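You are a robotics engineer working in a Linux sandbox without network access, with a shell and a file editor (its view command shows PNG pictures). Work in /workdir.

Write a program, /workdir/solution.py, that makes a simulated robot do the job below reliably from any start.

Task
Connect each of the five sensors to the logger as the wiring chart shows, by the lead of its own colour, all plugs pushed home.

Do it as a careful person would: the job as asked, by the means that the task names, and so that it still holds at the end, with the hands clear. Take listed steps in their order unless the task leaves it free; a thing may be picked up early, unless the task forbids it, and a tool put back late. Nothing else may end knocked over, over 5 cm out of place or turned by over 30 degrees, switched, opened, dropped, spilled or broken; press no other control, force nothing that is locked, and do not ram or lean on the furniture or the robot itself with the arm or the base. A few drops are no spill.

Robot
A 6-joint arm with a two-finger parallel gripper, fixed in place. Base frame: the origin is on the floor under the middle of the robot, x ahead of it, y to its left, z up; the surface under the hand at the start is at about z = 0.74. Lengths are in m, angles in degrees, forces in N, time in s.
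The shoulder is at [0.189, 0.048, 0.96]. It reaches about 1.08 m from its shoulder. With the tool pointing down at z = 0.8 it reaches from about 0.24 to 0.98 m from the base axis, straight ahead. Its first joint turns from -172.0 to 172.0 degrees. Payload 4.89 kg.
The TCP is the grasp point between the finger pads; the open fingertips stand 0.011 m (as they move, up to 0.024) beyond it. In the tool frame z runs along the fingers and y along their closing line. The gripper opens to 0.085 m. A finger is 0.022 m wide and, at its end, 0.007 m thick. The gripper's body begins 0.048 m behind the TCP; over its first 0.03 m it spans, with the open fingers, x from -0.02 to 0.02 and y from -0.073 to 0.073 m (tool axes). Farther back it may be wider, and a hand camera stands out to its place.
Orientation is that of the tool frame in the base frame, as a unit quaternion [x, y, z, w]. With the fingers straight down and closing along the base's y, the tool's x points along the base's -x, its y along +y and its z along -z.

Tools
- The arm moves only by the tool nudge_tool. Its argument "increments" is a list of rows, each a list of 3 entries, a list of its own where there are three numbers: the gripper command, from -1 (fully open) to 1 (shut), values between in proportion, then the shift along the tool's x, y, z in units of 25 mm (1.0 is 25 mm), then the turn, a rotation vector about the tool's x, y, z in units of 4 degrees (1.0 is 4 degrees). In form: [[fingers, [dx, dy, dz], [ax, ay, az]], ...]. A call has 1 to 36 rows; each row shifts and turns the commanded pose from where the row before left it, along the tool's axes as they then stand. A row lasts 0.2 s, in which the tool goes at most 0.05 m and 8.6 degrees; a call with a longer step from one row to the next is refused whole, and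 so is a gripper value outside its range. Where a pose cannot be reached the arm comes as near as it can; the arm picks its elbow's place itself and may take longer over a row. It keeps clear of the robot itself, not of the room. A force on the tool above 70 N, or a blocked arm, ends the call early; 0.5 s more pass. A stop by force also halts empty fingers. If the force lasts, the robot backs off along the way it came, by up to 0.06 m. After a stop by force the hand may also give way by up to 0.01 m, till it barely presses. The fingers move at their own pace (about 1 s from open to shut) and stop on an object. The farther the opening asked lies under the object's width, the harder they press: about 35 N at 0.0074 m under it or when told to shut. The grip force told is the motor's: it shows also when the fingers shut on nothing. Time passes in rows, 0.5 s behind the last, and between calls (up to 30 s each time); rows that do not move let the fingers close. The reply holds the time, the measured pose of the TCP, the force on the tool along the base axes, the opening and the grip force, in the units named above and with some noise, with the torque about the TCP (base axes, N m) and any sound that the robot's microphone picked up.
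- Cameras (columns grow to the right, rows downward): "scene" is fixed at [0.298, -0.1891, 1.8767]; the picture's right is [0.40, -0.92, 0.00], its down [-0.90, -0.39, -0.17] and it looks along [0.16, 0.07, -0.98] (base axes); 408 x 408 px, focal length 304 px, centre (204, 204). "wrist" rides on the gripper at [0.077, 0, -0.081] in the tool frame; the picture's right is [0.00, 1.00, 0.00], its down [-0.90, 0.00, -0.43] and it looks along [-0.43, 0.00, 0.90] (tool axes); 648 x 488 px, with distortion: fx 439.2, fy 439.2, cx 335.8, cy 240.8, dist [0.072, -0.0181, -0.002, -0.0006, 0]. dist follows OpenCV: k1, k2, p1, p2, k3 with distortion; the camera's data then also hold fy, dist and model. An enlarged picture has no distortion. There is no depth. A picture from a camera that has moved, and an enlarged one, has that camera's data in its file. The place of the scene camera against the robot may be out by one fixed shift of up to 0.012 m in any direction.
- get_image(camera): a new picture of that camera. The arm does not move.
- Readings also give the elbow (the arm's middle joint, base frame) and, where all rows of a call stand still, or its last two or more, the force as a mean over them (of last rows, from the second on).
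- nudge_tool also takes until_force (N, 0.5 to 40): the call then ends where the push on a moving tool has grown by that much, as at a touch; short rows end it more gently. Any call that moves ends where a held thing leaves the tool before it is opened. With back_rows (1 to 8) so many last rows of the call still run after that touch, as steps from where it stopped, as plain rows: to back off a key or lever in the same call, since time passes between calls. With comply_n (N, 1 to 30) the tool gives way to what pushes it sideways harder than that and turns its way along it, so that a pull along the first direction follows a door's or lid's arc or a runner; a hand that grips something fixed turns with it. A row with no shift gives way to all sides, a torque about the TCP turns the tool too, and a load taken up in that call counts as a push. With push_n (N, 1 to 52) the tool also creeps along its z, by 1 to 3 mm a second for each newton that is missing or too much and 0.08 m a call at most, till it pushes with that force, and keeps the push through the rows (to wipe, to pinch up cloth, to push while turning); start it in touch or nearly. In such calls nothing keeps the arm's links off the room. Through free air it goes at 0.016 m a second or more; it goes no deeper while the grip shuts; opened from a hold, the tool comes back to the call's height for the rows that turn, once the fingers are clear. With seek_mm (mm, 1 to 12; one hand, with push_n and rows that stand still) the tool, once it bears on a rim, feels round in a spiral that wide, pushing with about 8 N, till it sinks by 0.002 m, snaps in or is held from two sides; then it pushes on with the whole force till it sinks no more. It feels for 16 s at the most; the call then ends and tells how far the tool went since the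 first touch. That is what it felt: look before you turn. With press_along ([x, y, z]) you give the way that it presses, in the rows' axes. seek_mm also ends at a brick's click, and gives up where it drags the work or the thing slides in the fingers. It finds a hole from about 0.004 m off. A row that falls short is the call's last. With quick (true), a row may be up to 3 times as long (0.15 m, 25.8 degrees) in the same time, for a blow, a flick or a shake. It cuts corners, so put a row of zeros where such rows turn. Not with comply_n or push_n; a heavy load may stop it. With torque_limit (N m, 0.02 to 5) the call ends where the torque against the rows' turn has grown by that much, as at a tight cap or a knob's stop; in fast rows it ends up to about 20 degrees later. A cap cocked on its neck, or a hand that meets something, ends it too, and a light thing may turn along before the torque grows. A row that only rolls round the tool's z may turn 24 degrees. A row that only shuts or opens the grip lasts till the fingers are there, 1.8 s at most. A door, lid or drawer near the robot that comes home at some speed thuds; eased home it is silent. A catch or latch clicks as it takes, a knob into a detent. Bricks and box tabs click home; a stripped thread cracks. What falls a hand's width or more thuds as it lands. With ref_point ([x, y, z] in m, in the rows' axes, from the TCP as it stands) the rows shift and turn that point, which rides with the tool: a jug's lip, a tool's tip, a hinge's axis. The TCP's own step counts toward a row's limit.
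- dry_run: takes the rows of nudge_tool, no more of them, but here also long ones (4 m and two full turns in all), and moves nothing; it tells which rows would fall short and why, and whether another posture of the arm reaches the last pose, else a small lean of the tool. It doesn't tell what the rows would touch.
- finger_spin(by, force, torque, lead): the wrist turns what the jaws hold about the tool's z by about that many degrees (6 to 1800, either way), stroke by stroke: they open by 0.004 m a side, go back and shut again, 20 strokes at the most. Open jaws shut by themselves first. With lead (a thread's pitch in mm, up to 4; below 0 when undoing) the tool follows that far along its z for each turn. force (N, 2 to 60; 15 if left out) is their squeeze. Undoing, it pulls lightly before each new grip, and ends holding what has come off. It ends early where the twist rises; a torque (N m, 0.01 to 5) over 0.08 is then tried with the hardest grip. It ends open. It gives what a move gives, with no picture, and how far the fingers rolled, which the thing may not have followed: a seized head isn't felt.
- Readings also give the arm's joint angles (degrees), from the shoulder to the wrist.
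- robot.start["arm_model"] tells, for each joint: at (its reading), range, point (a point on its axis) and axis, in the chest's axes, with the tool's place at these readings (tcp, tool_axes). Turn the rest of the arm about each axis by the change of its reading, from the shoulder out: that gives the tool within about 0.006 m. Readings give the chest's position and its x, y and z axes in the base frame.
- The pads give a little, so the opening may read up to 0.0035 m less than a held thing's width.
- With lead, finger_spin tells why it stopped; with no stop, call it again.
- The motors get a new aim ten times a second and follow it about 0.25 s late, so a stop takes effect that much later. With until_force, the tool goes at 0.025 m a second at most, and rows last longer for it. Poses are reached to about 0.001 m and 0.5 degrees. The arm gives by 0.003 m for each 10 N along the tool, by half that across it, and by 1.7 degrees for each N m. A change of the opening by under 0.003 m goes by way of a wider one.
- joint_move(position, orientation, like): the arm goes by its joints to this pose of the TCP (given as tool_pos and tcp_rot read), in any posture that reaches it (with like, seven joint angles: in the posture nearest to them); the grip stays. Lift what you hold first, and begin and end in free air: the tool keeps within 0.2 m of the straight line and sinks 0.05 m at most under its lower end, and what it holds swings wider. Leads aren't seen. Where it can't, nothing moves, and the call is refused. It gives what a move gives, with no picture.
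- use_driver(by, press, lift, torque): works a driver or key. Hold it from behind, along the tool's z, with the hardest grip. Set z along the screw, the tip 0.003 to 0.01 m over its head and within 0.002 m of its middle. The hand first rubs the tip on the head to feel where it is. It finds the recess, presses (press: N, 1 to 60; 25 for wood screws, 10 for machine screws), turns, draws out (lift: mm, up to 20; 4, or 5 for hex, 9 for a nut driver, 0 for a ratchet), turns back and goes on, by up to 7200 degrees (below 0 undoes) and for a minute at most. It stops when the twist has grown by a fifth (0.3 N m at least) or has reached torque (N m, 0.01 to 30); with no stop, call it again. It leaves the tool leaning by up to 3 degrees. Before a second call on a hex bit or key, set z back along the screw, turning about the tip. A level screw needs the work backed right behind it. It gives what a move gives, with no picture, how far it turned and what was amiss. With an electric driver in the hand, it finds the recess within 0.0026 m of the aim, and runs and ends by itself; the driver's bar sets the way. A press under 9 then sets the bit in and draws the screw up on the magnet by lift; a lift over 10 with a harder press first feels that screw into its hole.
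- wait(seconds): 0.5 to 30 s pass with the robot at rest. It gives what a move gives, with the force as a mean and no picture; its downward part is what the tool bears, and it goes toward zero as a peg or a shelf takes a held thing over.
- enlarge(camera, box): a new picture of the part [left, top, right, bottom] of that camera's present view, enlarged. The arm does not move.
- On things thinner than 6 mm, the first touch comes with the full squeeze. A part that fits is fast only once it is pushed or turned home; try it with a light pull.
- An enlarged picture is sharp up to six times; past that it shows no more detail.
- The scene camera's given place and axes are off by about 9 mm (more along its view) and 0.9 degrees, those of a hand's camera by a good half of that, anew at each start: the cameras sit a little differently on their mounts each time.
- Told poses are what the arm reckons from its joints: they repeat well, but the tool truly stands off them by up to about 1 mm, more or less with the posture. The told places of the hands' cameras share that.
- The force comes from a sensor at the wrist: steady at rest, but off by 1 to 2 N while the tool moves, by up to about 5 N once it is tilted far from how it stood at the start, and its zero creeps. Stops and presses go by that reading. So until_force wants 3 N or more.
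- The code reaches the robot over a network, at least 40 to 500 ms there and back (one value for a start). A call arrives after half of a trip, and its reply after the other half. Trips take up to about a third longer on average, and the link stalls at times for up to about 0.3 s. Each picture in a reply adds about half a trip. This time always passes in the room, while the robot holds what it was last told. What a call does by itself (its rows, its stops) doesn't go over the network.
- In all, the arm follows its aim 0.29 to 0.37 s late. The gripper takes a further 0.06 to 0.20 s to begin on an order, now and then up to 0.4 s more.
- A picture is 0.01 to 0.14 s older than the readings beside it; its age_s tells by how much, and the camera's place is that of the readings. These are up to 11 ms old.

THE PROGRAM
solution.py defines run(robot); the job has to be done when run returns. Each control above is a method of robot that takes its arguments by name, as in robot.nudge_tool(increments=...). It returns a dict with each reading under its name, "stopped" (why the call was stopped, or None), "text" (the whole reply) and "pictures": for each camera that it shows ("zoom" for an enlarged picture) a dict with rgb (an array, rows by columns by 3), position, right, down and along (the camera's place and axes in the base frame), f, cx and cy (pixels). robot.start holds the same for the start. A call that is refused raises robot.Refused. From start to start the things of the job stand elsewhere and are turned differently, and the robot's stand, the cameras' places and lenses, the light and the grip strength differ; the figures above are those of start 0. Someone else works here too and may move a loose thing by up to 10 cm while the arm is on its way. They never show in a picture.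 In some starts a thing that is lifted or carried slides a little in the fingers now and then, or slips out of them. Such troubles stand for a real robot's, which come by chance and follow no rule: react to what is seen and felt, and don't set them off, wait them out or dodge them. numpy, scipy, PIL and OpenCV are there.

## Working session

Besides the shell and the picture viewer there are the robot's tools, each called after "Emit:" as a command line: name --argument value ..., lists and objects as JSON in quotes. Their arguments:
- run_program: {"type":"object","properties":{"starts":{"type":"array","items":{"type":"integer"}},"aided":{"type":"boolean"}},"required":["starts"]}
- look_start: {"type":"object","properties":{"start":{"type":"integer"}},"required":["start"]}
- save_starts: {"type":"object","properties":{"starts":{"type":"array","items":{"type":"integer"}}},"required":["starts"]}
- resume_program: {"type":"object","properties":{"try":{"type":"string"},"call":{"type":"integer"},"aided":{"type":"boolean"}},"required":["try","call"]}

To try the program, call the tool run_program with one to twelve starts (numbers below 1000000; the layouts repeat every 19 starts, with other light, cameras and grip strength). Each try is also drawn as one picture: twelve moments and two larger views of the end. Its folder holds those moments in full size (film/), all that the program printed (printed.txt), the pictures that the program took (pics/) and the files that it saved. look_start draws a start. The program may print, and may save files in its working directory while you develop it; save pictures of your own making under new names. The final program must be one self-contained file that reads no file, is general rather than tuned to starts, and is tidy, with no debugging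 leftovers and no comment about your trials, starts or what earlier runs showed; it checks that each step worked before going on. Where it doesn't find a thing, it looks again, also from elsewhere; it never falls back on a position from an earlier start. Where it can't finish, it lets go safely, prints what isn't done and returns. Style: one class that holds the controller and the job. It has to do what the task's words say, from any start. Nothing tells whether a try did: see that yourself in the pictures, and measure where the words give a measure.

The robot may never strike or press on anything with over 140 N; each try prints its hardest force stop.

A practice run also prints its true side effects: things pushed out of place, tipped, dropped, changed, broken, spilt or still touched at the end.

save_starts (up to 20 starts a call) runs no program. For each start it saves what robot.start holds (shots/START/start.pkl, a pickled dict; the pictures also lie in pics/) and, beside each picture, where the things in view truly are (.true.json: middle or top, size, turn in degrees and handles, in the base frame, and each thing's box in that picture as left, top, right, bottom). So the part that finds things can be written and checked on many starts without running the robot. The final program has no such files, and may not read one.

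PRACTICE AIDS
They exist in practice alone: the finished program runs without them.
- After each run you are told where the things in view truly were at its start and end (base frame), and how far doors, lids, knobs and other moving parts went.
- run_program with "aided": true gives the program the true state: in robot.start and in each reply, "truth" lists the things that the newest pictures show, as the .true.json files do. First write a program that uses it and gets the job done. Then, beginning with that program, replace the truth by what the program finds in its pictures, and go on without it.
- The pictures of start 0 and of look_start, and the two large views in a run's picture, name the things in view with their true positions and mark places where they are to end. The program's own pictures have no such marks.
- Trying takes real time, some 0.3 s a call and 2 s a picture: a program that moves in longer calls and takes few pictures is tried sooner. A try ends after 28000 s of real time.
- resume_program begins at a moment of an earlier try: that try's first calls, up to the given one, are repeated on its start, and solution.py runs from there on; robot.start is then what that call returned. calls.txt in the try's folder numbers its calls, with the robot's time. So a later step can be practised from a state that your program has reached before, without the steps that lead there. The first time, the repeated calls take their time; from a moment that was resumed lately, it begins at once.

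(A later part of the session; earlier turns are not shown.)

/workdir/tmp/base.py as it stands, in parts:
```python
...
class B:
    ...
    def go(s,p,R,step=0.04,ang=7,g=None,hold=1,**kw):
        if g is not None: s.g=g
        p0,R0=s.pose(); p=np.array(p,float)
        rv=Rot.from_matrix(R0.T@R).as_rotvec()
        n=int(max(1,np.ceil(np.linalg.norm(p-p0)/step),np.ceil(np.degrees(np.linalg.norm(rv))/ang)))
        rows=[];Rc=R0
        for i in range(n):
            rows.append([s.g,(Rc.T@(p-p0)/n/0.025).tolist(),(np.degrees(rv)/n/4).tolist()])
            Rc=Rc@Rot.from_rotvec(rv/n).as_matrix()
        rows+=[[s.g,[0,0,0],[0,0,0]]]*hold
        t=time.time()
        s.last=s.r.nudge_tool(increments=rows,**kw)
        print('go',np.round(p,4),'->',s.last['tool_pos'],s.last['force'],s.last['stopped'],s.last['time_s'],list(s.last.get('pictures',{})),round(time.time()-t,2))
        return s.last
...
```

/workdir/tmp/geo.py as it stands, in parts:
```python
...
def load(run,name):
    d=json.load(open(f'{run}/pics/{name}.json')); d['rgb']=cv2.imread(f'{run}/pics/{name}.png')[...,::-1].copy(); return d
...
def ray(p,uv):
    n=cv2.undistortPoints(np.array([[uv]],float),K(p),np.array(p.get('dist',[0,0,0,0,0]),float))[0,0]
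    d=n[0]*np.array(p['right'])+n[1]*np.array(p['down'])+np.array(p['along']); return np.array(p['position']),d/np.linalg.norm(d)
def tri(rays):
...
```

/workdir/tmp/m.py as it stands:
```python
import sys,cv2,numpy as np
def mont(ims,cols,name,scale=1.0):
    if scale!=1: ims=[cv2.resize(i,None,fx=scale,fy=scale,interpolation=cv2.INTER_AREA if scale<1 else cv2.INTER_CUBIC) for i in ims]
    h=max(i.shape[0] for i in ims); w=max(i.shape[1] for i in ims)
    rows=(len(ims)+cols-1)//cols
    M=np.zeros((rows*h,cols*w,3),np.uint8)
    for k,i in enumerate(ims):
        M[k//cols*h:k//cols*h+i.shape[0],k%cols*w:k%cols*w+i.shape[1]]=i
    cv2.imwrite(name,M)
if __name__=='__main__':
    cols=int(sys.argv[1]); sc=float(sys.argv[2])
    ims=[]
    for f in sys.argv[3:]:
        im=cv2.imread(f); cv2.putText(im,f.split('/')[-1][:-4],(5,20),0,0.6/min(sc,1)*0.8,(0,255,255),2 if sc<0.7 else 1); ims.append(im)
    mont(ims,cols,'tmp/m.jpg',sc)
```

Emit:
run_program --starts '[19,20,21,22,23,24,25,26,27,28]' --aided true

```text
start 19: the program ran to its end; ended at 18 s after 14 calls; force stops 0; side effects: none; picture: runs/006_start19/film.png
truly, at the start (base frame, m): red lead middle [0.649, 0.148, 0.743]; red plug middle [0.772, 0.134, 0.747], turned -72.0 degrees; red plug middle [0.786, 0.092, 0.747], turned -72.0 degrees; blue lead middle [0.521, -0.459, 0.744]; blue plug middle [0.666, -0.487, 0.748], turned -117.0 degrees; blue plug middle [0.655, -0.522, 0.747], turned -111.0 degrees; yellow lead middle [0.587, 0.328, 0.743]; yellow plug middle [0.735, 0.344, 0.747], turned -93.0 degrees; yellow plug middle [0.733, 0.3, 0.747], turned -93.0 degrees; green lead middle [0.63, -0.486, 0.743]; green plug middle [0.778, -0.482, 0.747], turned -100.0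 degrees; green plug middle [0.773, -0.526, 0.747], turned -97.0 degrees; orange lead middle [0.411, -0.36, 0.743]; orange plug middle [0.556, -0.384, 0.747], turned -107.0 degrees; orange plug middle [0.549, -0.404, 0.747], turned -99.0 degrees; wiring chart middle [0.859, -0.225, 0.873], turned -102.0 degrees
truly, at the end (base frame, m): red lead middle [0.649, 0.148, 0.743]; red plug middle [0.772, 0.134, 0.747], turned -72.0 degrees; red plug middle [0.786, 0.092, 0.747], turned -72.0 degrees; blue lead middle [0.521, -0.459, 0.744]; blue plug middle [0.666, -0.487, 0.748], turned -117.0 degrees; blue plug middle [0.655, -0.522, 0.747], turned -111.0 degrees; yellow lead middle [0.587, 0.328, 0.743]; yellow plug middle [0.735, 0.344, 0.747], turned -93.0 degrees; yellow plug middle [0.733, 0.3, 0.747], turned -93.0 degrees; green lead middle [0.63, -0.486, 0.743]; green plug middle [0.778, -0.482, 0.747], turned -100.0 degrees; green plug middle [0.773, -0.526, 0.747], turned -97.0 degrees; orange lead middle [0.411, -0.36, 0.743]; orange plug middle [0.556, -0.384, 0.747], turned -107.0 degrees; orange plug middle [0.549, -0.404, 0.747], turned -99.0 degrees
go [ 0.42 -0.15  1.15] -> [0.4202, -0.1499, 1.1495] [0.2, 0.0, 0.3] None 1.9 [] 1.66
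go [ 0.55 -0.2   1.12] -> [0.5493, -0.2001, 1.1207] [-0.6, 1.2, 0.4] None 3.8 [] 1.48
go [0.4678 0.1902 1.15  ] -> [0.4682, 0.19, 1.1485] [0.5, -0.8, 0.2] None 6.9 [] 2.69
go [0.699  0.2326 1.15  ] -> [0.6991, 0.2328, 1.1494] [-0.1, -0.3, 0.1] None 9.2 [] 1.79
go [ 0.72 -0.2   1.15] -> [0.7213, -0.2002, 1.1497] [0.7, -0.6, 0.1] None 12.5 [] 2.29
go [ 0.6116 -0.4628  1.12  ] -> [0.6114, -0.4627, 1.1192] [0.2, -0.3, 0.3] None 15.1 [] 1.91
go [ 0.428  -0.4087  1.15  ] -> [0.4287, -0.407, 1.1498] [0.3, 0.1, -0.2] None 17.4 [] 1.89

start 20: the program ran to its end; ended at 19 s after 14 calls; force stops 0; side effects: none; picture: runs/006_start20/film.png
truly, at the start (base frame, m): red lead middle [0.506, 0.059, 0.743]; red plug middle [0.658, 0.063, 0.747], turned -97.0 degrees; red plug middle [0.645, 0.021, 0.747], turned -94.0 degrees; blue lead middle [0.496, -0.689, 0.744]; blue plug middle [0.638, -0.634, 0.747], turned -74.0 degrees; blue plug middle [0.639, -0.68, 0.747], turned -72.0 degrees; yellow lead middle [0.387, 0.073, 0.744]; yellow plug middle [0.533, 0.102, 0.747], turned -90.0 degrees; yellow plug middle [0.535, 0.057, 0.747], turned -87.0 degrees; green lead middle [0.596, -0.654, 0.743]; green plug middle [0.735, -0.7, 0.747], turned -113.0 degrees; green plug middle [0.717, -0.74, 0.747], turned -114.0 degrees; orange lead middle [0.522, -0.532, 0.743]; orange plug middle [0.669, -0.514, 0.747], turned -92.0 degrees; orange plug middle [0.668, -0.558, 0.747], turned -92.0 degrees; wiring chart middle [0.79, -0.268, 0.873], turned -99.0 degrees
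truly, at the end (base frame, m): red lead middle [0.506, 0.059, 0.743]; red plug middle [0.658, 0.063, 0.747], turned -97.0 degrees; red plug middle [0.645, 0.021, 0.747], turned -94.0 degrees; blue lead middle [0.496, -0.689, 0.744]; blue plug middle [0.638, -0.634, 0.747], turned -74.0 degrees; blue plug middle [0.639, -0.68, 0.747], turned -72.0 degrees; yellow lead middle [0.387, 0.073, 0.744]; yellow plug middle [0.533, 0.102, 0.747], turned -90.0 degrees; yellow plug middle [0.535, 0.057, 0.747], turned -87.0 degrees; green lead middle [0.596, -0.654, 0.743]; green plug middle [0.735, -0.7, 0.747], turned -113.0 degrees; green plug middle [0.717, -0.74, 0.747], turned -114.0 degrees; orange lead middle [0.522, -0.532, 0.743]; orange plug middle [0.669, -0.514, 0.747], turned -92.0 degrees; orange plug middle [0.668, -0.558, 0.747], turned -92.0 degrees
go [ 0.42 -0.15  1.15] -> [0.4204, -0.1499, 1.1494] [0.7, 0.3, 0.1] None 1.8 [] 1.62
go [ 0.55 -0.2   1.12] -> [0.5492, -0.2003, 1.12] [-0.3, 0.3, 0.8] None 3.7 [] 1.42
go [0.4678 0.1902 1.15  ] -> [0.4689, 0.1901, 1.1484] [0.4, 0.1, 0.6] None 6.7 [] 2.25
go [0.699  0.2326 1.15  ] -> [0.6989, 0.2324, 1.1504] [0.1, 0.1, 0.4] None 9.0 [] 1.59
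go [ 0.72 -0.2   1.15] -> [0.7197, -0.2005, 1.1493] [0.2, 0.3, -0.1] None 12.2 [] 2.35
go [ 0.6116 -0.4628  1.12  ] -> [0.6116, -0.463, 1.1197] [-0.2, 0.7, 0.1] None 15.5 [] 2.08
go [ 0.428  -0.4087  1.15  ] -> [0.4286, -0.4086, 1.1505] [0.4, 0.2, 0.2] None 18.6 [] 2.1

start 21: the program ran to its end; ended at 17 s after 14 calls; force stops 0; side effects: none; picture: runs/006_start21/film.png
truly, at the start (base frame, m): red lead middle [0.665, 0.223, 0.743]; red plug middle [0.815, 0.227, 0.747], turned -101.0 degrees; red plug middle [0.807, 0.185, 0.747], turned -94.0 degrees; blue lead middle [0.815, -0.466, 0.746]; blue plug middle [0.92, -0.365, 0.747], turned -52.0 degrees; blue plug middle [0.947, -0.4, 0.747], turned -52.0 degrees; yellow lead middle [0.582, 0.253, 0.743]; yellow plug middle [0.7, 0.333, 0.747], turned -75.0 degrees; yellow plug middle [0.741, 0.266, 0.748], turned -72.0 degrees; green lead middle [0.714, -0.522, 0.744]; green plug middle [0.856, -0.537, 0.747], turned -105.0 degrees; green plug middle [0.854, -0.582, 0.747], turned -106.0 degrees; orange lead middle [0.69, -0.453, 0.744]; orange plug middle [0.839, -0.43, 0.747], turned -89.0 degrees; orange plug middle [0.834, -0.474, 0.747], turned -94.0 degrees
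truly, at the end (base frame, m): red lead middle [0.665, 0.223, 0.743]; blue lead middle [0.815, -0.466, 0.746]; blue plug middle [0.92, -0.365, 0.747], turned -52.0 degrees; blue plug middle [0.947, -0.4, 0.747], turned -52.0 degrees; yellow lead middle [0.582, 0.253, 0.743]; yellow plug middle [0.7, 0.333, 0.747], turned -75.0 degrees; yellow plug middle [0.741, 0.266, 0.748], turned -72.0 degrees; green lead middle [0.714, -0.522, 0.744]; green plug middle [0.856, -0.537, 0.747], turned -105.0 degrees; green plug middle [0.854, -0.582, 0.747], turned -106.0 degrees; orange lead middle [0.69, -0.453, 0.744]; orange plug middle [0.839, -0.43, 0.747], turned -89.0 degrees; orange plug middle [0.834, -0.474, 0.747], turned -94.0 degrees
go [ 0.42 -0.15  1.15] -> [0.42, -0.1498, 1.1499] [-0.1, 0.7, -0.1] None 2.1 [] 1.66
go [ 0.55 -0.2   1.12] -> [0.5503, -0.1996, 1.1198] [0.1, 1.8, 0.4] None 3.9 [] 1.28
go [0.4678 0.1902 1.15  ] -> [0.4658, 0.1895, 1.1491] [-0.3, 0.0, 0.1] None 6.9 [] 2.33
go [0.699  0.2326 1.15  ] -> [0.6992, 0.2339, 1.1487] [-0.6, 0.3, 0.3] None 9.1 [] 1.74
go [ 0.72 -0.2   1.15] -> [0.7199, -0.2, 1.1511] [-0.7, -0.3, -0.3] None 12.3 [] 2.15
go [ 0.6116 -0.4628  1.12  ] -> [0.6115, -0.4631, 1.1205] [-0.1, 0.5, 0.1] None 14.8 [] 1.97
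go [ 0.428  -0.4087  1.15  ] -> [0.4279, -0.408, 1.1499] [-0.3, -0.5, 0.1] None 17.0 [] 1.73

start 22: the program ran to its end; ended at 20 s after 14 calls; force stops 0; side effects: none; picture: runs/006_start22/film.png
truly, at the start (base frame, m): red lead middle [0.565, 0.147, 0.743]; red plug middle [0.71, 0.178, 0.747], turned -86.0 degrees; red plug middle [0.713, 0.134, 0.747], turned -86.0 degrees; blue lead middle [0.791, -0.394, 0.751]; blue plug middle [0.912, -0.435, 0.747], turned -118.0 degrees; blue plug middle [0.891, -0.474, 0.747], turned -118.0 degrees; yellow lead middle [0.576, 0.285, 0.743]; yellow plug middle [0.724, 0.299, 0.747], turned -93.0 degrees; yellow plug middle [0.721, 0.255, 0.747], turned -93.0 degrees; green lead middle [0.714, -0.701, 0.743]; green plug middle [0.837, -0.619, 0.747], turned -65.0 degrees; green plug middle [0.856, -0.658, 0.747], turned -65.0 degrees; orange lead middle [0.678, -0.496, 0.743]; orange plug middle [0.796, -0.406, 0.747], turned -61.0 degrees; orange plug middle [0.817, -0.444, 0.747], turned -61.0 degrees; wiring chart middle [0.888, -0.112, 0.873], turned -99.0 degrees
truly, at the end (base frame, m): red lead middle [0.565, 0.147, 0.743]; red plug middle [0.71, 0.178, 0.747], turned -86.0 degrees; blue lead middle [0.791, -0.394, 0.751]; blue plug middle [0.912, -0.435, 0.747], turned -118.0 degrees; blue plug middle [0.891, -0.474, 0.747], turned -118.0 degrees; yellow lead middle [0.576, 0.285, 0.743]; yellow plug middle [0.724, 0.299, 0.747], turned -93.0 degrees; yellow plug middle [0.721, 0.255, 0.747], turned -93.0 degrees; green lead middle [0.714, -0.701, 0.743]; green plug middle [0.837, -0.619, 0.747], turned -65.0 degrees; green plug middle [0.856, -0.658, 0.747], turned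 -65.0 degrees; orange lead middle [0.678, -0.496, 0.743]; orange plug middle [0.796, -0.406, 0.747], turned -61.0 degrees; orange plug middle [0.817, -0.444, 0.747], turned -61.0 degrees
go [ 0.42 -0.15  1.15] -> [0.42, -0.1499, 1.1491] [-0.2, 0.5, 0.1] None 2.8 [] 2.15
go [ 0.55 -0.2   1.12] -> [0.5491, -0.2002, 1.1203] [-0.8, -0.7, 0.3] None 5.0 [] 1.42
go [0.4678 0.1902 1.15  ] -> [0.4682, 0.1905, 1.1502] [0.0, -0.2, 0.0] None 8.3 [] 2.47
go [0.699  0.2326 1.15  ] -> [0.6997, 0.2327, 1.1495] [0.1, 0.1, -0.2] None 10.9 [] 1.69
go [ 0.72 -0.2   1.15] -> [0.7195, -0.2002, 1.1492] [0.1, 0.8, 0.0] None 14.5 [] 2.62
go [ 0.6116 -0.4628  1.12  ] -> [0.6107, -0.4622, 1.1193] [-0.2, 0.2, 0.1] None 17.3 [] 2.12
go [ 0.428  -0.4087  1.15  ] -> [0.4277, -0.4083, 1.1496] [0.5, 0.0, -0.1] None 19.9 [] 1.96

start 23: the program ran to its end; ended at 19 s after 14 calls; force stops 0; side effects: none; picture: runs/006_start23/film.png
truly, at the start (base frame, m): red lead middle [0.417, 0.088, 0.743]; red plug middle [0.565, 0.081, 0.747], turned -101.0 degrees; red plug middle [0.557, 0.038, 0.747], turned -101.0 degrees; blue lead middle [0.683, -0.633, 0.744]; blue plug middle [0.779, -0.526, 0.747], turned -90.0 degrees; blue plug middle [0.778, -0.57, 0.747], turned -91.0 degrees; yellow lead middle [0.641, 0.062, 0.743]; yellow plug middle [0.756, 0.044, 0.747], turned -70.0 degrees; yellow plug middle [0.772, 0.002, 0.747], turned -70.0 degrees; green lead middle [0.641, -0.736, 0.743]; green plug middle [0.785, -0.722, 0.747], turned -95.0 degrees; green plug middle [0.789, -0.766, 0.747], turned -95.0 degrees; orange lead middle [0.56, -0.649, 0.743]; orange plug middle [0.695, -0.572, 0.747], turned -62.0 degrees; orange plug middle [0.696, -0.621, 0.747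], turned -67.0 degrees
truly, at the end (base frame, m): red lead middle [0.417, 0.088, 0.743]; red plug middle [0.565, 0.081, 0.747], turned -101.0 degrees; red plug middle [0.557, 0.038, 0.747], turned -101.0 degrees; blue lead middle [0.683, -0.633, 0.744]; blue plug middle [0.779, -0.526, 0.747], turned -90.0 degrees; blue plug middle [0.778, -0.57, 0.747], turned -91.0 degrees; yellow lead middle [0.641, 0.062, 0.743]; yellow plug middle [0.756, 0.044, 0.747], turned -70.0 degrees; yellow plug middle [0.772, 0.002, 0.747], turned -70.0 degrees; green lead middle [0.641, -0.736, 0.743]; green plug middle [0.785, -0.722, 0.747], turned -95.0 degrees; green plug middle [0.789, -0.766, 0.747], turned -95.0 degrees; orange lead middle [0.56, -0.649, 0.743]; orange plug middle [0.695, -0.572, 0.747], turned -62.0 degrees; orange plug middle [0.696, -0.621, 0.747], turned -67.0 degrees
go [ 0.42 -0.15  1.15] -> [0.4196, -0.1497, 1.1497] [-0.5, -0.7, 0.1] None 2.8 [] 2.47
go [ 0.55 -0.2   1.12] -> [0.5501, -0.2009, 1.12] [-0.5, 0.2, -0.5] None 4.7 [] 1.64
go [0.4678 0.1902 1.15  ] -> [0.4682, 0.1902, 1.1505] [-0.2, -0.7, 0.0] None 7.8 [] 2.35
go [0.699  0.2326 1.15  ] -> [0.6994, 0.2322, 1.149] [-0.5, 0.0, -0.1] None 10.2 [] 1.77
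go [ 0.72 -0.2   1.15] -> [0.7198, -0.1999, 1.149] [-0.8, -0.2, -0.2] None 13.5 [] 2.6
go [ 0.6116 -0.4628  1.12  ] -> [0.6121, -0.4632, 1.1202] [0.3, -0.3, -0.2] None 16.1 [] 1.94
go [ 0.428  -0.4087  1.15  ] -> [0.4286, -0.4079, 1.1502] [-0.4, -0.4, -0.6] None 18.4 [] 1.59

start 24: the program ran to its end; ended at 22 s after 14 calls; force stops 0; side effects: none; picture: runs/006_start24/film.png
truly, at the start (base frame, m): red lead middle [0.642, 0.141, 0.743]; red plug middle [0.76, 0.073, 0.747], turned -129.0 degrees; red plug middle [0.733, 0.039, 0.747], turned -129.0 degrees; blue lead middle [0.625, -0.596, 0.743]; blue plug middle [0.757, -0.546, 0.747], turned -71.0 degrees; blue plug middle [0.771, -0.587, 0.747], turned -71.0 degrees; yellow lead middle [0.429, 0.124, 0.743]; yellow plug middle [0.533, 0.23, 0.747], turned -53.0 degrees; yellow plug middle [0.56, 0.194, 0.747], turned -53.0 degrees; green lead middle [0.625, -0.691, 0.743]; green plug middle [0.771, -0.665, 0.747], turned -88.0 degrees; green plug middle [0.772, -0.709, 0.747], turned -88.0 degrees; orange lead middle [0.54, -0.564, 0.743]; orange plug middle [0.681, -0.517, 0.747], turned -80.0 degrees; orange plug middle [0.689, -0.56, 0.747], turned -80.0 degrees; wiring chart middle [0.786, -0.237, 0.873], turned -99.0 degrees
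truly, at the end (base frame, m): red lead middle [0.642, 0.141, 0.743]; red plug middle [0.76, 0.073, 0.747], turned -129.0 degrees; red plug middle [0.733, 0.039, 0.747], turned -129.0 degrees; blue lead middle [0.625, -0.596, 0.743]; blue plug middle [0.757, -0.546, 0.747], turned -71.0 degrees; blue plug middle [0.771, -0.587, 0.747], turned -71.0 degrees; yellow lead middle [0.429, 0.124, 0.743]; green lead middle [0.625, -0.691, 0.743]; green plug middle [0.771, -0.665, 0.747], turned -88.0 degrees; green plug middle [0.772, -0.709, 0.747], turned -88.0 degrees; orange lead middle [0.54, -0.564, 0.743]; orange plug middle [0.681, -0.517, 0.747], turned -80.0 degrees; orange plug middle [0.689, -0.56, 0.747], turned -80.0 degrees
go [ 0.42 -0.15  1.15] -> [0.4195, -0.15, 1.1501] [-0.3, 0.3, -0.4] None 2.2 [] 1.49
go [ 0.55 -0.2   1.12] -> [0.5502, -0.2007, 1.12] [0.2, 0.3, -0.2] None 4.7 [] 1.56
go [0.4678 0.1902 1.15  ] -> [0.4687, 0.1908, 1.1492] [-0.2, -0.2, -0.5] None 8.3 [] 2.4
go [0.699  0.2326 1.15  ] -> [0.699, 0.2322, 1.1501] [0.0, 0.0, -0.1] None 11.2 [] 2.13
go [ 0.72 -0.2   1.15] -> [0.722, -0.1998, 1.1512] [0.1, 0.1, -0.1] None 15.0 [] 2.63
go [ 0.6116 -0.4628  1.12  ] -> [0.6106, -0.463, 1.1212] [0.2, 0.2, -0.3] None 18.1 [] 2.1
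go [ 0.428  -0.4087  1.15  ] -> [0.4282, -0.4075, 1.1494] [0.2, 0.0, -0.5] None 20.9 [] 1.9

start 25: the program ran to its end; ended at 21 s after 14 calls; force stops 0; side effects: none; picture: runs/006_start25/film.png
truly, at the start (base frame, m): red lead middle [0.457, 0.214, 0.743]; red plug middle [0.605, 0.22, 0.747], turned -96.0 degrees; red plug middle [0.601, 0.176, 0.747], turned -96.0 degrees; blue lead middle [0.699, -0.406, 0.743]; blue plug middle [0.853, -0.418, 0.747], turned -104.0 degrees; blue plug middle [0.832, -0.458, 0.747], turned -100.0 degrees; yellow lead middle [0.471, 0.405, 0.743]; yellow plug middle [0.613, 0.361, 0.747], turned -116.0 degrees; yellow plug middle [0.594, 0.322, 0.747], turned -116.0 degrees; green lead middle [0.637, -0.59, 0.743]; green plug middle [0.785, -0.579, 0.747], turned -94.0 degrees; green plug middle [0.781, -0.623, 0.747], turned -94.0 degrees; orange lead middle [0.615, -0.379, 0.744]; orange plug middle [0.761, -0.368, 0.747], turned -97.0 degrees; orange plug middle [0.761, -0.407, 0.747], turned -94.0 degrees
truly, at the end (base frame, m): red lead middle [0.457, 0.214, 0.743]; red plug middle [0.605, 0.22, 0.747], turned -96.0 degrees; red plug middle [0.601, 0.176, 0.747], turned -96.0 degrees; blue lead middle [0.699, -0.406, 0.743]; blue plug middle [0.853, -0.418, 0.747], turned -104.0 degrees; blue plug middle [0.832, -0.458, 0.747], turned -100.0 degrees; yellow lead middle [0.471, 0.405, 0.743]; yellow plug middle [0.613, 0.361, 0.747], turned -116.0 degrees; yellow plug middle [0.594, 0.322, 0.747], turned -116.0 degrees; green lead middle [0.637, -0.59, 0.743]; green plug middle [0.785, -0.579, 0.747], turned -94.0 degrees; green plug middle [0.781, -0.623, 0.747], turned -94.0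 degrees; orange lead middle [0.615, -0.379, 0.744]; orange plug middle [0.761, -0.368, 0.747], turned -97.0 degrees; orange plug middle [0.761, -0.407, 0.747], turned -94.0 degrees
go [ 0.42 -0.15  1.15] -> [0.4198, -0.1499, 1.1503] [0.2, 0.2, -0.2] None 2.3 [] 1.74
go [ 0.55 -0.2   1.12] -> [0.5506, -0.2004, 1.1194] [-0.6, 1.3, 0.8] None 4.6 [] 1.46
go [0.4678 0.1902 1.15  ] -> [0.4656, 0.1898, 1.15] [0.1, -0.3, 0.5] None 8.2 [] 2.31
go [0.699  0.2326 1.15  ] -> [0.6988, 0.2334, 1.1494] [0.0, 0.0, 0.1] None 11.0 [] 1.81
go [ 0.72 -0.2   1.15] -> [0.7222, -0.2005, 1.1509] [0.7, -0.3, 0.1] None 14.8 [] 2.63
go [ 0.6116 -0.4628  1.12  ] -> [0.6119, -0.4631, 1.1201] [0.7, -0.3, -0.1] None 17.7 [] 2.08
go [ 0.428  -0.4087  1.15  ] -> [0.4281, -0.4083, 1.1502] [-0.1, -0.4, 0.0] None 20.4 [] 1.9

start 26: the program ran to its end; ended at 18 s after 14 calls; force stops 0; side effects: none; picture: runs/006_start26/film.png
truly, at the start (base frame, m): red lead middle [0.579, 0.108, 0.767]; red plug middle [0.703, 0.175, 0.747], turned -76.0 degrees; red plug middle [0.713, 0.132, 0.747], turned -76.0 degrees; blue lead middle [0.445, -0.506, 0.743]; blue plug middle [0.591, -0.533, 0.747], turned -109.0 degrees; blue plug middle [0.577, -0.573, 0.747], turned -109.0 degrees; yellow lead middle [0.436, 0.194, 0.743]; yellow plug middle [0.567, 0.265, 0.747], turned -70.0 degrees; yellow plug middle [0.582, 0.223, 0.747], turned -70.0 degrees; green lead middle [0.556, -0.586, 0.743]; green plug middle [0.697, -0.54, 0.747], turned -81.0 degrees; green plug middle [0.704, -0.584, 0.747], turned -81.0 degrees; orange lead middle [0.696, -0.406, 0.77]; orange plug middle [0.673, -0.322, 0.747], turned -85.0 degrees; orange plug middle [0.673, -0.364, 0.747], turned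 -84.0 degrees
truly, at the end (base frame, m): red lead middle [0.579, 0.108, 0.767]; red plug middle [0.703, 0.175, 0.747], turned -76.0 degrees; red plug middle [0.713, 0.132, 0.747], turned -76.0 degrees; blue lead middle [0.445, -0.506, 0.743]; blue plug middle [0.591, -0.533, 0.747], turned -109.0 degrees; blue plug middle [0.577, -0.573, 0.747], turned -109.0 degrees; yellow lead middle [0.436, 0.194, 0.743]; yellow plug middle [0.567, 0.265, 0.747], turned -70.0 degrees; yellow plug middle [0.582, 0.223, 0.747], turned -70.0 degrees; green lead middle [0.556, -0.586, 0.743]; green plug middle [0.697, -0.54, 0.747], turned -81.0 degrees; green plug middle [0.704, -0.584, 0.747], turned -81.0 degrees; orange lead middle [0.696, -0.406, 0.77]; orange plug middle [0.673, -0.322, 0.747], turned -85.0 degrees; orange plug middle [0.673, -0.364, 0.747], turned -84.0 degrees
go [ 0.42 -0.15  1.15] -> [0.4198, -0.1491, 1.1498] [0.5, -0.5, -0.5] None 2.3 [] 2.11
go [ 0.55 -0.2   1.12] -> [0.55, -0.2009, 1.12] [1.1, -1.4, -0.2] None 4.3 [] 1.51
go [0.4678 0.1902 1.15  ] -> [0.4676, 0.1907, 1.1482] [-0.4, -0.4, -1.0] None 7.5 [] 2.21
go [0.699  0.2326 1.15  ] -> [0.6993, 0.2324, 1.1497] [0.0, -0.5, -0.5] None 9.8 [] 1.61
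go [ 0.72 -0.2   1.15] -> [0.7213, -0.1998, 1.1498] [-0.2, 0.1, -0.6] None 13.2 [] 2.57
go [ 0.6116 -0.4628  1.12  ] -> [0.611, -0.4628, 1.1209] [0.8, -0.4, -0.6] None 15.8 [] 1.91
go [ 0.428  -0.4087  1.15  ] -> [0.4281, -0.4079, 1.1487] [0.7, -0.1, -0.9] None 18.2 [] 1.81

start 27: the program ran to its end; ended at 17 s after 14 calls; force stops 0; side effects: none; picture: runs/006_start27/film.png
truly, at the start (base frame, m): red lead middle [0.522, 0.153, 0.743]; red plug middle [0.669, 0.172, 0.747], turned -91.0 degrees; red plug middle [0.668, 0.128, 0.747], turned -91.0 degrees; blue lead middle [0.643, -0.612, 0.743]; blue plug middle [0.763, -0.525, 0.747], turned -62.0 degrees; blue plug middle [0.783, -0.563, 0.747], turned -62.0 degrees; yellow lead middle [0.629, 0.207, 0.743]; yellow plug middle [0.772, 0.225, 0.747], turned -82.0 degrees; yellow plug middle [0.778, 0.182, 0.747], turned -82.0 degrees; green lead middle [0.415, -0.627, 0.743]; green plug middle [0.561, -0.655, 0.747], turned -110.0 degrees; green plug middle [0.545, -0.697, 0.747], turned -110.0 degrees; orange lead middle [0.516, -0.528, 0.743]; orange plug middle [0.636, -0.442, 0.747], turned -63.0 degrees; orange plug middle [0.656, -0.481, 0.747], turned -63.0 degrees
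truly, at the end (base frame, m): red lead middle [0.522, 0.153, 0.743]; red plug middle [0.669, 0.172, 0.747], turned -91.0 degrees; blue lead middle [0.643, -0.612, 0.743]; blue plug middle [0.763, -0.525, 0.747], turned -62.0 degrees; blue plug middle [0.783, -0.563, 0.747], turned -62.0 degrees; yellow lead middle [0.629, 0.207, 0.743]; yellow plug middle [0.772, 0.225, 0.747], turned -82.0 degrees; yellow plug middle [0.778, 0.182, 0.747], turned -82.0 degrees; green lead middle [0.415, -0.627, 0.743]; green plug middle [0.561, -0.655, 0.747], turned -110.0 degrees; green plug middle [0.545, -0.697, 0.747], turned -110.0 degrees; orange lead middle [0.516, -0.528, 0.743]; orange plug middle [0.636, -0.442, 0.747], turned -63.0 degrees; orange plug middle [0.656, -0.481, 0.747], turned -63.0 degrees
go [ 0.42 -0.15  1.15] -> [0.42, -0.1497, 1.1498] [0.5, -0.4, -0.1] None 1.7 [] 1.27
go [ 0.55 -0.2   1.12] -> [0.55, -0.2008, 1.1201] [1.5, -1.6, 0.0] None 3.7 [] 1.42
go [0.4678 0.1902 1.15  ] -> [0.4687, 0.1906, 1.1494] [-0.2, -0.2, -0.2] None 6.7 [] 2.31
go [0.699  0.2326 1.15  ] -> [0.6993, 0.2319, 1.1506] [-0.1, 0.0, 0.2] None 8.9 [] 1.5
go [ 0.72 -0.2   1.15] -> [0.719, -0.2, 1.1493] [-0.2, 1.0, 0.1] None 12.1 [] 2.5
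go [ 0.6116 -0.4628  1.12  ] -> [0.612, -0.463, 1.12] [0.3, 0.0, 0.1] None 14.6 [] 1.82
go [ 0.428  -0.4087  1.15  ] -> [0.4281, -0.409, 1.1505] [0.2, 0.5, -0.3] None 16.8 [] 1.76

start 28: the program ran to its end; ended at 19 s after 14 calls; force stops 0; side effects: none; picture: runs/006_start28/film.png
truly, at the start (base frame, m): red lead middle [0.612, 0.089, 0.743]; red plug middle [0.762, 0.09, 0.747], turned -105.0 degrees; red plug middle [0.751, 0.047, 0.747], turned -105.0 degrees; blue lead middle [0.62, -0.659, 0.743]; blue plug middle [0.747, -0.583, 0.747], turned -68.0 degrees; blue plug middle [0.764, -0.624, 0.747], turned -68.0 degrees; yellow lead middle [0.427, 0.166, 0.743]; yellow plug middle [0.574, 0.182, 0.747], turned -92.0 degrees; yellow plug middle [0.572, 0.138, 0.747], turned -92.0 degrees; green lead middle [0.528, -0.813, 0.743]; green plug middle [0.645, -0.722, 0.747], turned -61.0 degrees; green plug middle [0.667, -0.761, 0.747], turned -61.0 degrees; orange lead middle [0.65, -0.51, 0.743]; orange plug middle [0.791, -0.456, 0.747], turned -87.0 degrees; orange plug middle [0.793, -0.5, 0.747], turned -87.0 degrees
truly, at the end (base frame, m): red lead middle [0.612, 0.089, 0.743]; red plug middle [0.762, 0.09, 0.747], turned -105.0 degrees; red plug middle [0.751, 0.047, 0.747], turned -105.0 degrees; blue lead middle [0.62, -0.659, 0.743]; blue plug middle [0.747, -0.583, 0.747], turned -68.0 degrees; blue plug middle [0.764, -0.624, 0.747], turned -68.0 degrees; yellow lead middle [0.427, 0.166, 0.743]; yellow plug middle [0.574, 0.182, 0.747], turned -92.0 degrees; yellow plug middle [0.572, 0.138, 0.747], turned -92.0 degrees; green lead middle [0.528, -0.813, 0.743]; green plug middle [0.645, -0.722,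 0.747], turned -61.0 degrees; green plug middle [0.667, -0.761, 0.747], turned -61.0 degrees; orange lead middle [0.65, -0.51, 0.743]; orange plug middle [0.791, -0.456, 0.747], turned -87.0 degrees; orange plug middle [0.793, -0.5, 0.747], turned -87.0 degrees
go [ 0.42 -0.15  1.15] -> [0.4203, -0.1499, 1.1496] [0.0, 0.0, 0.0] None 3.2 [] 2.37
go [ 0.55 -0.2   1.12] -> [0.5493, -0.2007, 1.1205] [-0.3, 0.9, 0.6] None 5.1 [] 1.33
go [0.4678 0.1902 1.15  ] -> [0.4671, 0.1898, 1.1494] [-0.3, -0.2, 0.3] None 8.2 [] 2.35
go [0.699  0.2326 1.15  ] -> [0.6994, 0.2341, 1.1496] [-0.6, -0.5, -0.1] None 10.5 [] 1.6
go [ 0.72 -0.2   1.15] -> [0.7199, -0.2003, 1.1497] [-1.0, 0.2, -0.5] None 13.8 [] 2.49
go [ 0.6116 -0.4628  1.12  ] -> [0.612, -0.4628, 1.1201] [-0.2, 0.4, -0.3] None 16.3 [] 1.83
go [ 0.428  -0.4087  1.15  ] -> [0.4278, -0.4089, 1.1488] [0.2, -0.3, -0.5] None 18.6 [] 1.82
```

```bash
cd /workdir; ls runs
```

```text
002_start1
003_start0
004_start0
005_start0
006_start19
006_start20
006_start21
006_start22
006_start23
006_start24
006_start25
006_start26
006_start27
006_start28
```

```bash
cd /workdir; cat > tmp/ortho.py <<'E'
import pickle,sys,numpy as np,cv2
sys.path.insert(0,'tmp')
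from m import mont
def proj(p,X):
    d=X-p['position']; x=d@p['right']; y=d@p['down']; z=d@p['along']; x=x/z;y=y/z
    k1,k2,p1,p2,_=p['dist']; r=x*x+y*y; s=1+k1*r+k2*r*r
    u=p['cx']+p['f']*(x*s+2*p1*x*y+p2*(r+2*x*x)); v=p['cy']+p['f']*(y*s+p1*(r+2*y*y)+2*p2*x*y)
    u[(r>1.2)|(z<0)]=-1e3
    return u,v
ims=[]
for s in sys.argv[1:]:
    xs=np.arange(1.05,0.25,-0.0016); ys=np.arange(0.5,-0.95,-0.0016)
    X=np.stack(np.broadcast_arrays(xs[:,None],ys[None],0.744),-1)
    best=np.full(X.shape[:2],9.); out=np.zeros(X.shape,np.uint8)
    for k in range(7):
        p=pickle.load(open(f'runs/006_start{s}/v{k:02d}.pkl','rb'))['pictures']['wrist']
        u,v=proj(p,X); ok=(u>2)&(u<645)&(v>2)&(v<485)&((v<295)|(abs(u-330)<140))
        c=np.linalg.norm(X[...,:2]-p['position'][:2],axis=-1); m=ok&(c<best); best[m]=c[m]
        out[m]=cv2.remap(p['rgb'],u.astype('f4'),v.astype('f4'),1)[m]
    out=out[...,::-1].copy()
    cv2.circle(out,(int(0.5/0.0016),int(0.99/0.0016)),int(0.91/0.0016),(255,0,255),1)
    cv2.putText(out,str(int(s)%19),(5,25),0,0.9,(0,255,255),2); ims.append(out)
mont(ims,2,'tmp/m.jpg')
E
python3 tmp/ortho.py 19 20 21 22 23 24 26 28
```

```text
(no output)
```

View /workdir/tmp/m.jpg

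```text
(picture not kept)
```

```bash
cd /workdir
cat > tmp/col.py <<'E'
import pickle,sys,numpy as np,cv2,json
np.set_printoptions(precision=2,suppress=True,linewidth=200)
def proj(p,X):
    d=np.atleast_2d(X)-p['position']; x=d@p['right']; y=d@p['down']; z=d@p['along']; x=x/z;y=y/z
    k1,k2,p1,p2,_=p['dist']; r=x*x+y*y; s=1+k1*r+k2*r*r
    return p['cx']+p['f']*(x*s+2*p1*x*y+p2*(r+2*x*x)), p['cy']+p['f']*(y*s+p1*(r+2*y*y)+2*p2*x*y)
for s in range(19,29):
    out={}; greys=[]
    for k in range(7):
        d=pickle.load(open(f'runs/006_start{s}/v{k:02d}.pkl','rb')); p=d['pictures']['wrist']
        im=p['rgb'].astype('f4'); sat=1-im.min(2)/(im.max(2)+1)
        m=(sat<0.3)&(im.max(2)>80); g=np.median(im[m],0); greys.append(g)
        hsv=cv2.cvtColor(im/g*0.5,cv2.COLOR_RGB2HSV)
        for t in d['truth']:
            if 'plug' in t['name'] and 'box' in t:
                u,v=proj(p,np.array(t['centre'])); u=int(u[0]);v=int(v[0])
                if 12<u<636 and 12<v<280:
                    w=hsv[v-9:v+10,u-9:u+10].reshape(-1,3); w=w[np.argsort(-w[:,1]*w[:,2])[:60]]; w[:,0]=(w[:,0]+40)%360-40
                    out.setdefault(t['name'][0],[]).append(np.median(w,0))
    print(s,np.array(greys)[[0,2,6]].round(0).tolist(),{c:np.median(v,0).round(2).tolist() for c,v in sorted(out.items())}.__repr__().replace('0000000','')[:0], *[f"{c} {np.median(v,0)}" for c,v in sorted(out.items())])
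E
python3 tmp/col.py
cat > tmp/ch.py <<'E'
import pickle,sys,numpy as np,cv2
sys.path.insert(0,'tmp')
from col import proj
from m import mont
ims=[]
for s,k in ((19,1),(20,1),(24,1),(22,1),(19,4),(20,4)):
    d=pickle.load(open(f'runs/006_start{s}/v{k:02d}.pkl','rb')); p=d['pictures']['wrist']
    t=[t for t in pickle.load(open(f'runs/006_start{s}/v01.pkl','rb'))['truth'] if 'chart' in t['name']][0]
    a=np.radians(t['yaw']+90); n=np.array([np.cos(a),np.sin(a),0]); l=np.array([-np.sin(a),np.cos(a),0])
    foot=np.array(t['centre'])-n*0.0965; foot[2]=0.74
    lean=np.radians(float(sys.argv[1])); up=n*np.sin(lean)+np.array([0,0,np.cos(lean)])
    X=foot+np.arange(0.34,-0.02,-0.001)[:,None,None]*up+np.arange(0.25,-0.25,-0.001)[None,:,None]*l
    u,v=proj(p,X.reshape(-1,3)); im=cv2.remap(p['rgb'],u.reshape(X.shape[:2]).astype('f4'),v.reshape(X.shape[:2]).astype('f4'),1)[...,::-1].copy()
    cv2.rectangle(im,(40,43),(460,340),(255,0,255),1); ims.append(im)
mont(ims,3,'tmp/m.jpg')
E
python3 tmp/ch.py 30 >/dev/null
```

```text
19 [[144.0, 129.0, 113.0], [139.0, 125.0, 109.0], [157.0, 140.0, 123.0]] 
20 [[135.0, 142.0, 145.0], [132.0, 137.0, 140.0], [139.0, 143.0, 146.0]] 
21 [[149.0, 135.0, 126.0], [154.0, 140.0, 130.0], [150.0, 136.0, 127.0]] 
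22 [[136.0, 140.0, 132.0], [127.0, 129.0, 121.0], [131.0, 133.0, 126.0]] 
23 [[125.0, 128.0, 124.0], [132.0, 134.0, 130.0], [126.0, 127.0, 123.0]] 
24 [[166.0, 165.0, 162.0], [175.0, 173.0, 171.0], [156.0, 154.0, 150.0]] 
25 [[147.0, 151.0, 145.0], [153.0, 156.0, 149.0], [144.0, 147.0, 140.0]] 
26 [[150.0, 145.0, 137.0], [133.0, 127.0, 119.0], [131.0, 127.0, 120.0]] 
27 [[119.0, 119.0, 115.0], [128.0, 127.0, 123.0], [111.0, 111.0, 107.0]] 
28 [[143.0, 140.0, 134.0], [152.0, 147.0, 141.0], [139.0, 136.0, 129.0]] Traceback (most recent call last):
  File "/workdir/tmp/ch.py", line 8, in <module>
    t=[t for t in pickle.load(open(f'runs/006_start{s}/v01.pkl','rb'))['truth'] if 'chart' in t['name']][0]
      ~~~~~~~~~~~~~~~~~~~~~~~~~~~~~~~~~~~~~~~~~~~~~~~~~~~~~~~~~~~~~~~~~~~~~~~~~~~~~~~~~~~~~~~~~~~~~~~~~~^^^
IndexError: list index out of range
```

View /workdir/tmp/m.jpg

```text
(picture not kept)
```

```bash
cd /workdir; sed -i "s/if 'plug' in t\['name'\] and 'box' in t:/if 'plug' in t['name']:/" tmp/col.py; python3 tmp/col.py | cut -d']' -f5-
sed -i "s/^for s in range(19,29):/for s in (range(19,29) if __name__=='__main__' else []):/" tmp/col.py
python3 - <<'E'
import re
s=open('/workdir/tmp/ch.py').read()
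s=re.sub(r"    t=\[t for.*\n","    t={19:dict(centre=[0.859,-0.225,0.873],yaw=-102),20:dict(centre=[0.79,-0.268,0.873],yaw=-99),24:dict(centre=[0.786,-0.237,0.873],yaw=-99),22:dict(centre=[0.888,-0.112,0.873],yaw=-99)}[s]\n",s)
open('/workdir/tmp/ch.py','w').write(s)
E
rm tmp/m.jpg; python3 tmp/ch.py 27
```

```text
  b [216.68   0.68   0.67] g [131.5    0.6    0.47] o [19.84  0.83  0.71] r [-2.24  0.7   0.59] y [44.21  0.84  0.78]
  b [217.18   0.65   0.62] o [17.2   0.77  0.66] r [-3.34  0.7   0.59] y [42.2   0.81  0.77]
  b [217.07   0.67   0.64] g [132.56   0.6    0.48] o [17.87  0.81  0.73] r [-3.05  0.72  0.6 ] y [42.79  0.82  0.76]
  b [216.41   0.76   0.64] o [17.56  0.79  0.67] r [-2.73  0.69  0.59] y [43.57  0.82  0.78]
  b [216.72   0.74   0.52] o [17.41  0.78  0.68] r [-2.62  0.71  0.61] y [43.11  0.8   0.64]
  b [216.27   0.68   0.64] o [18.72  0.78  0.7 ] r [-3.03  0.68  0.6 ] y [45.14  0.76  0.7 ]
  b [216.25   0.73   0.65] g [133.45   0.59   0.5 ] o [17.72  0.8   0.71] r [-2.87  0.68  0.59] y [43.03  0.83  0.75]
  b [217.49   0.68   0.68] g [133.02   0.58   0.46] o [17.04  0.8   0.56] r [-2.71  0.72  0.61] y [43.19  0.82  0.79]
  b [217.38   0.7    0.6 ] g [132.13   0.57   0.49] o [18.06  0.82  0.68] r [-2.66  0.72  0.58] y [43.42  0.81  0.75]
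  b [217.32   0.67   0.61] o [18.74  0.82  0.66] r [-2.61  0.71  0.51] y [42.82  0.82  0.72]
```

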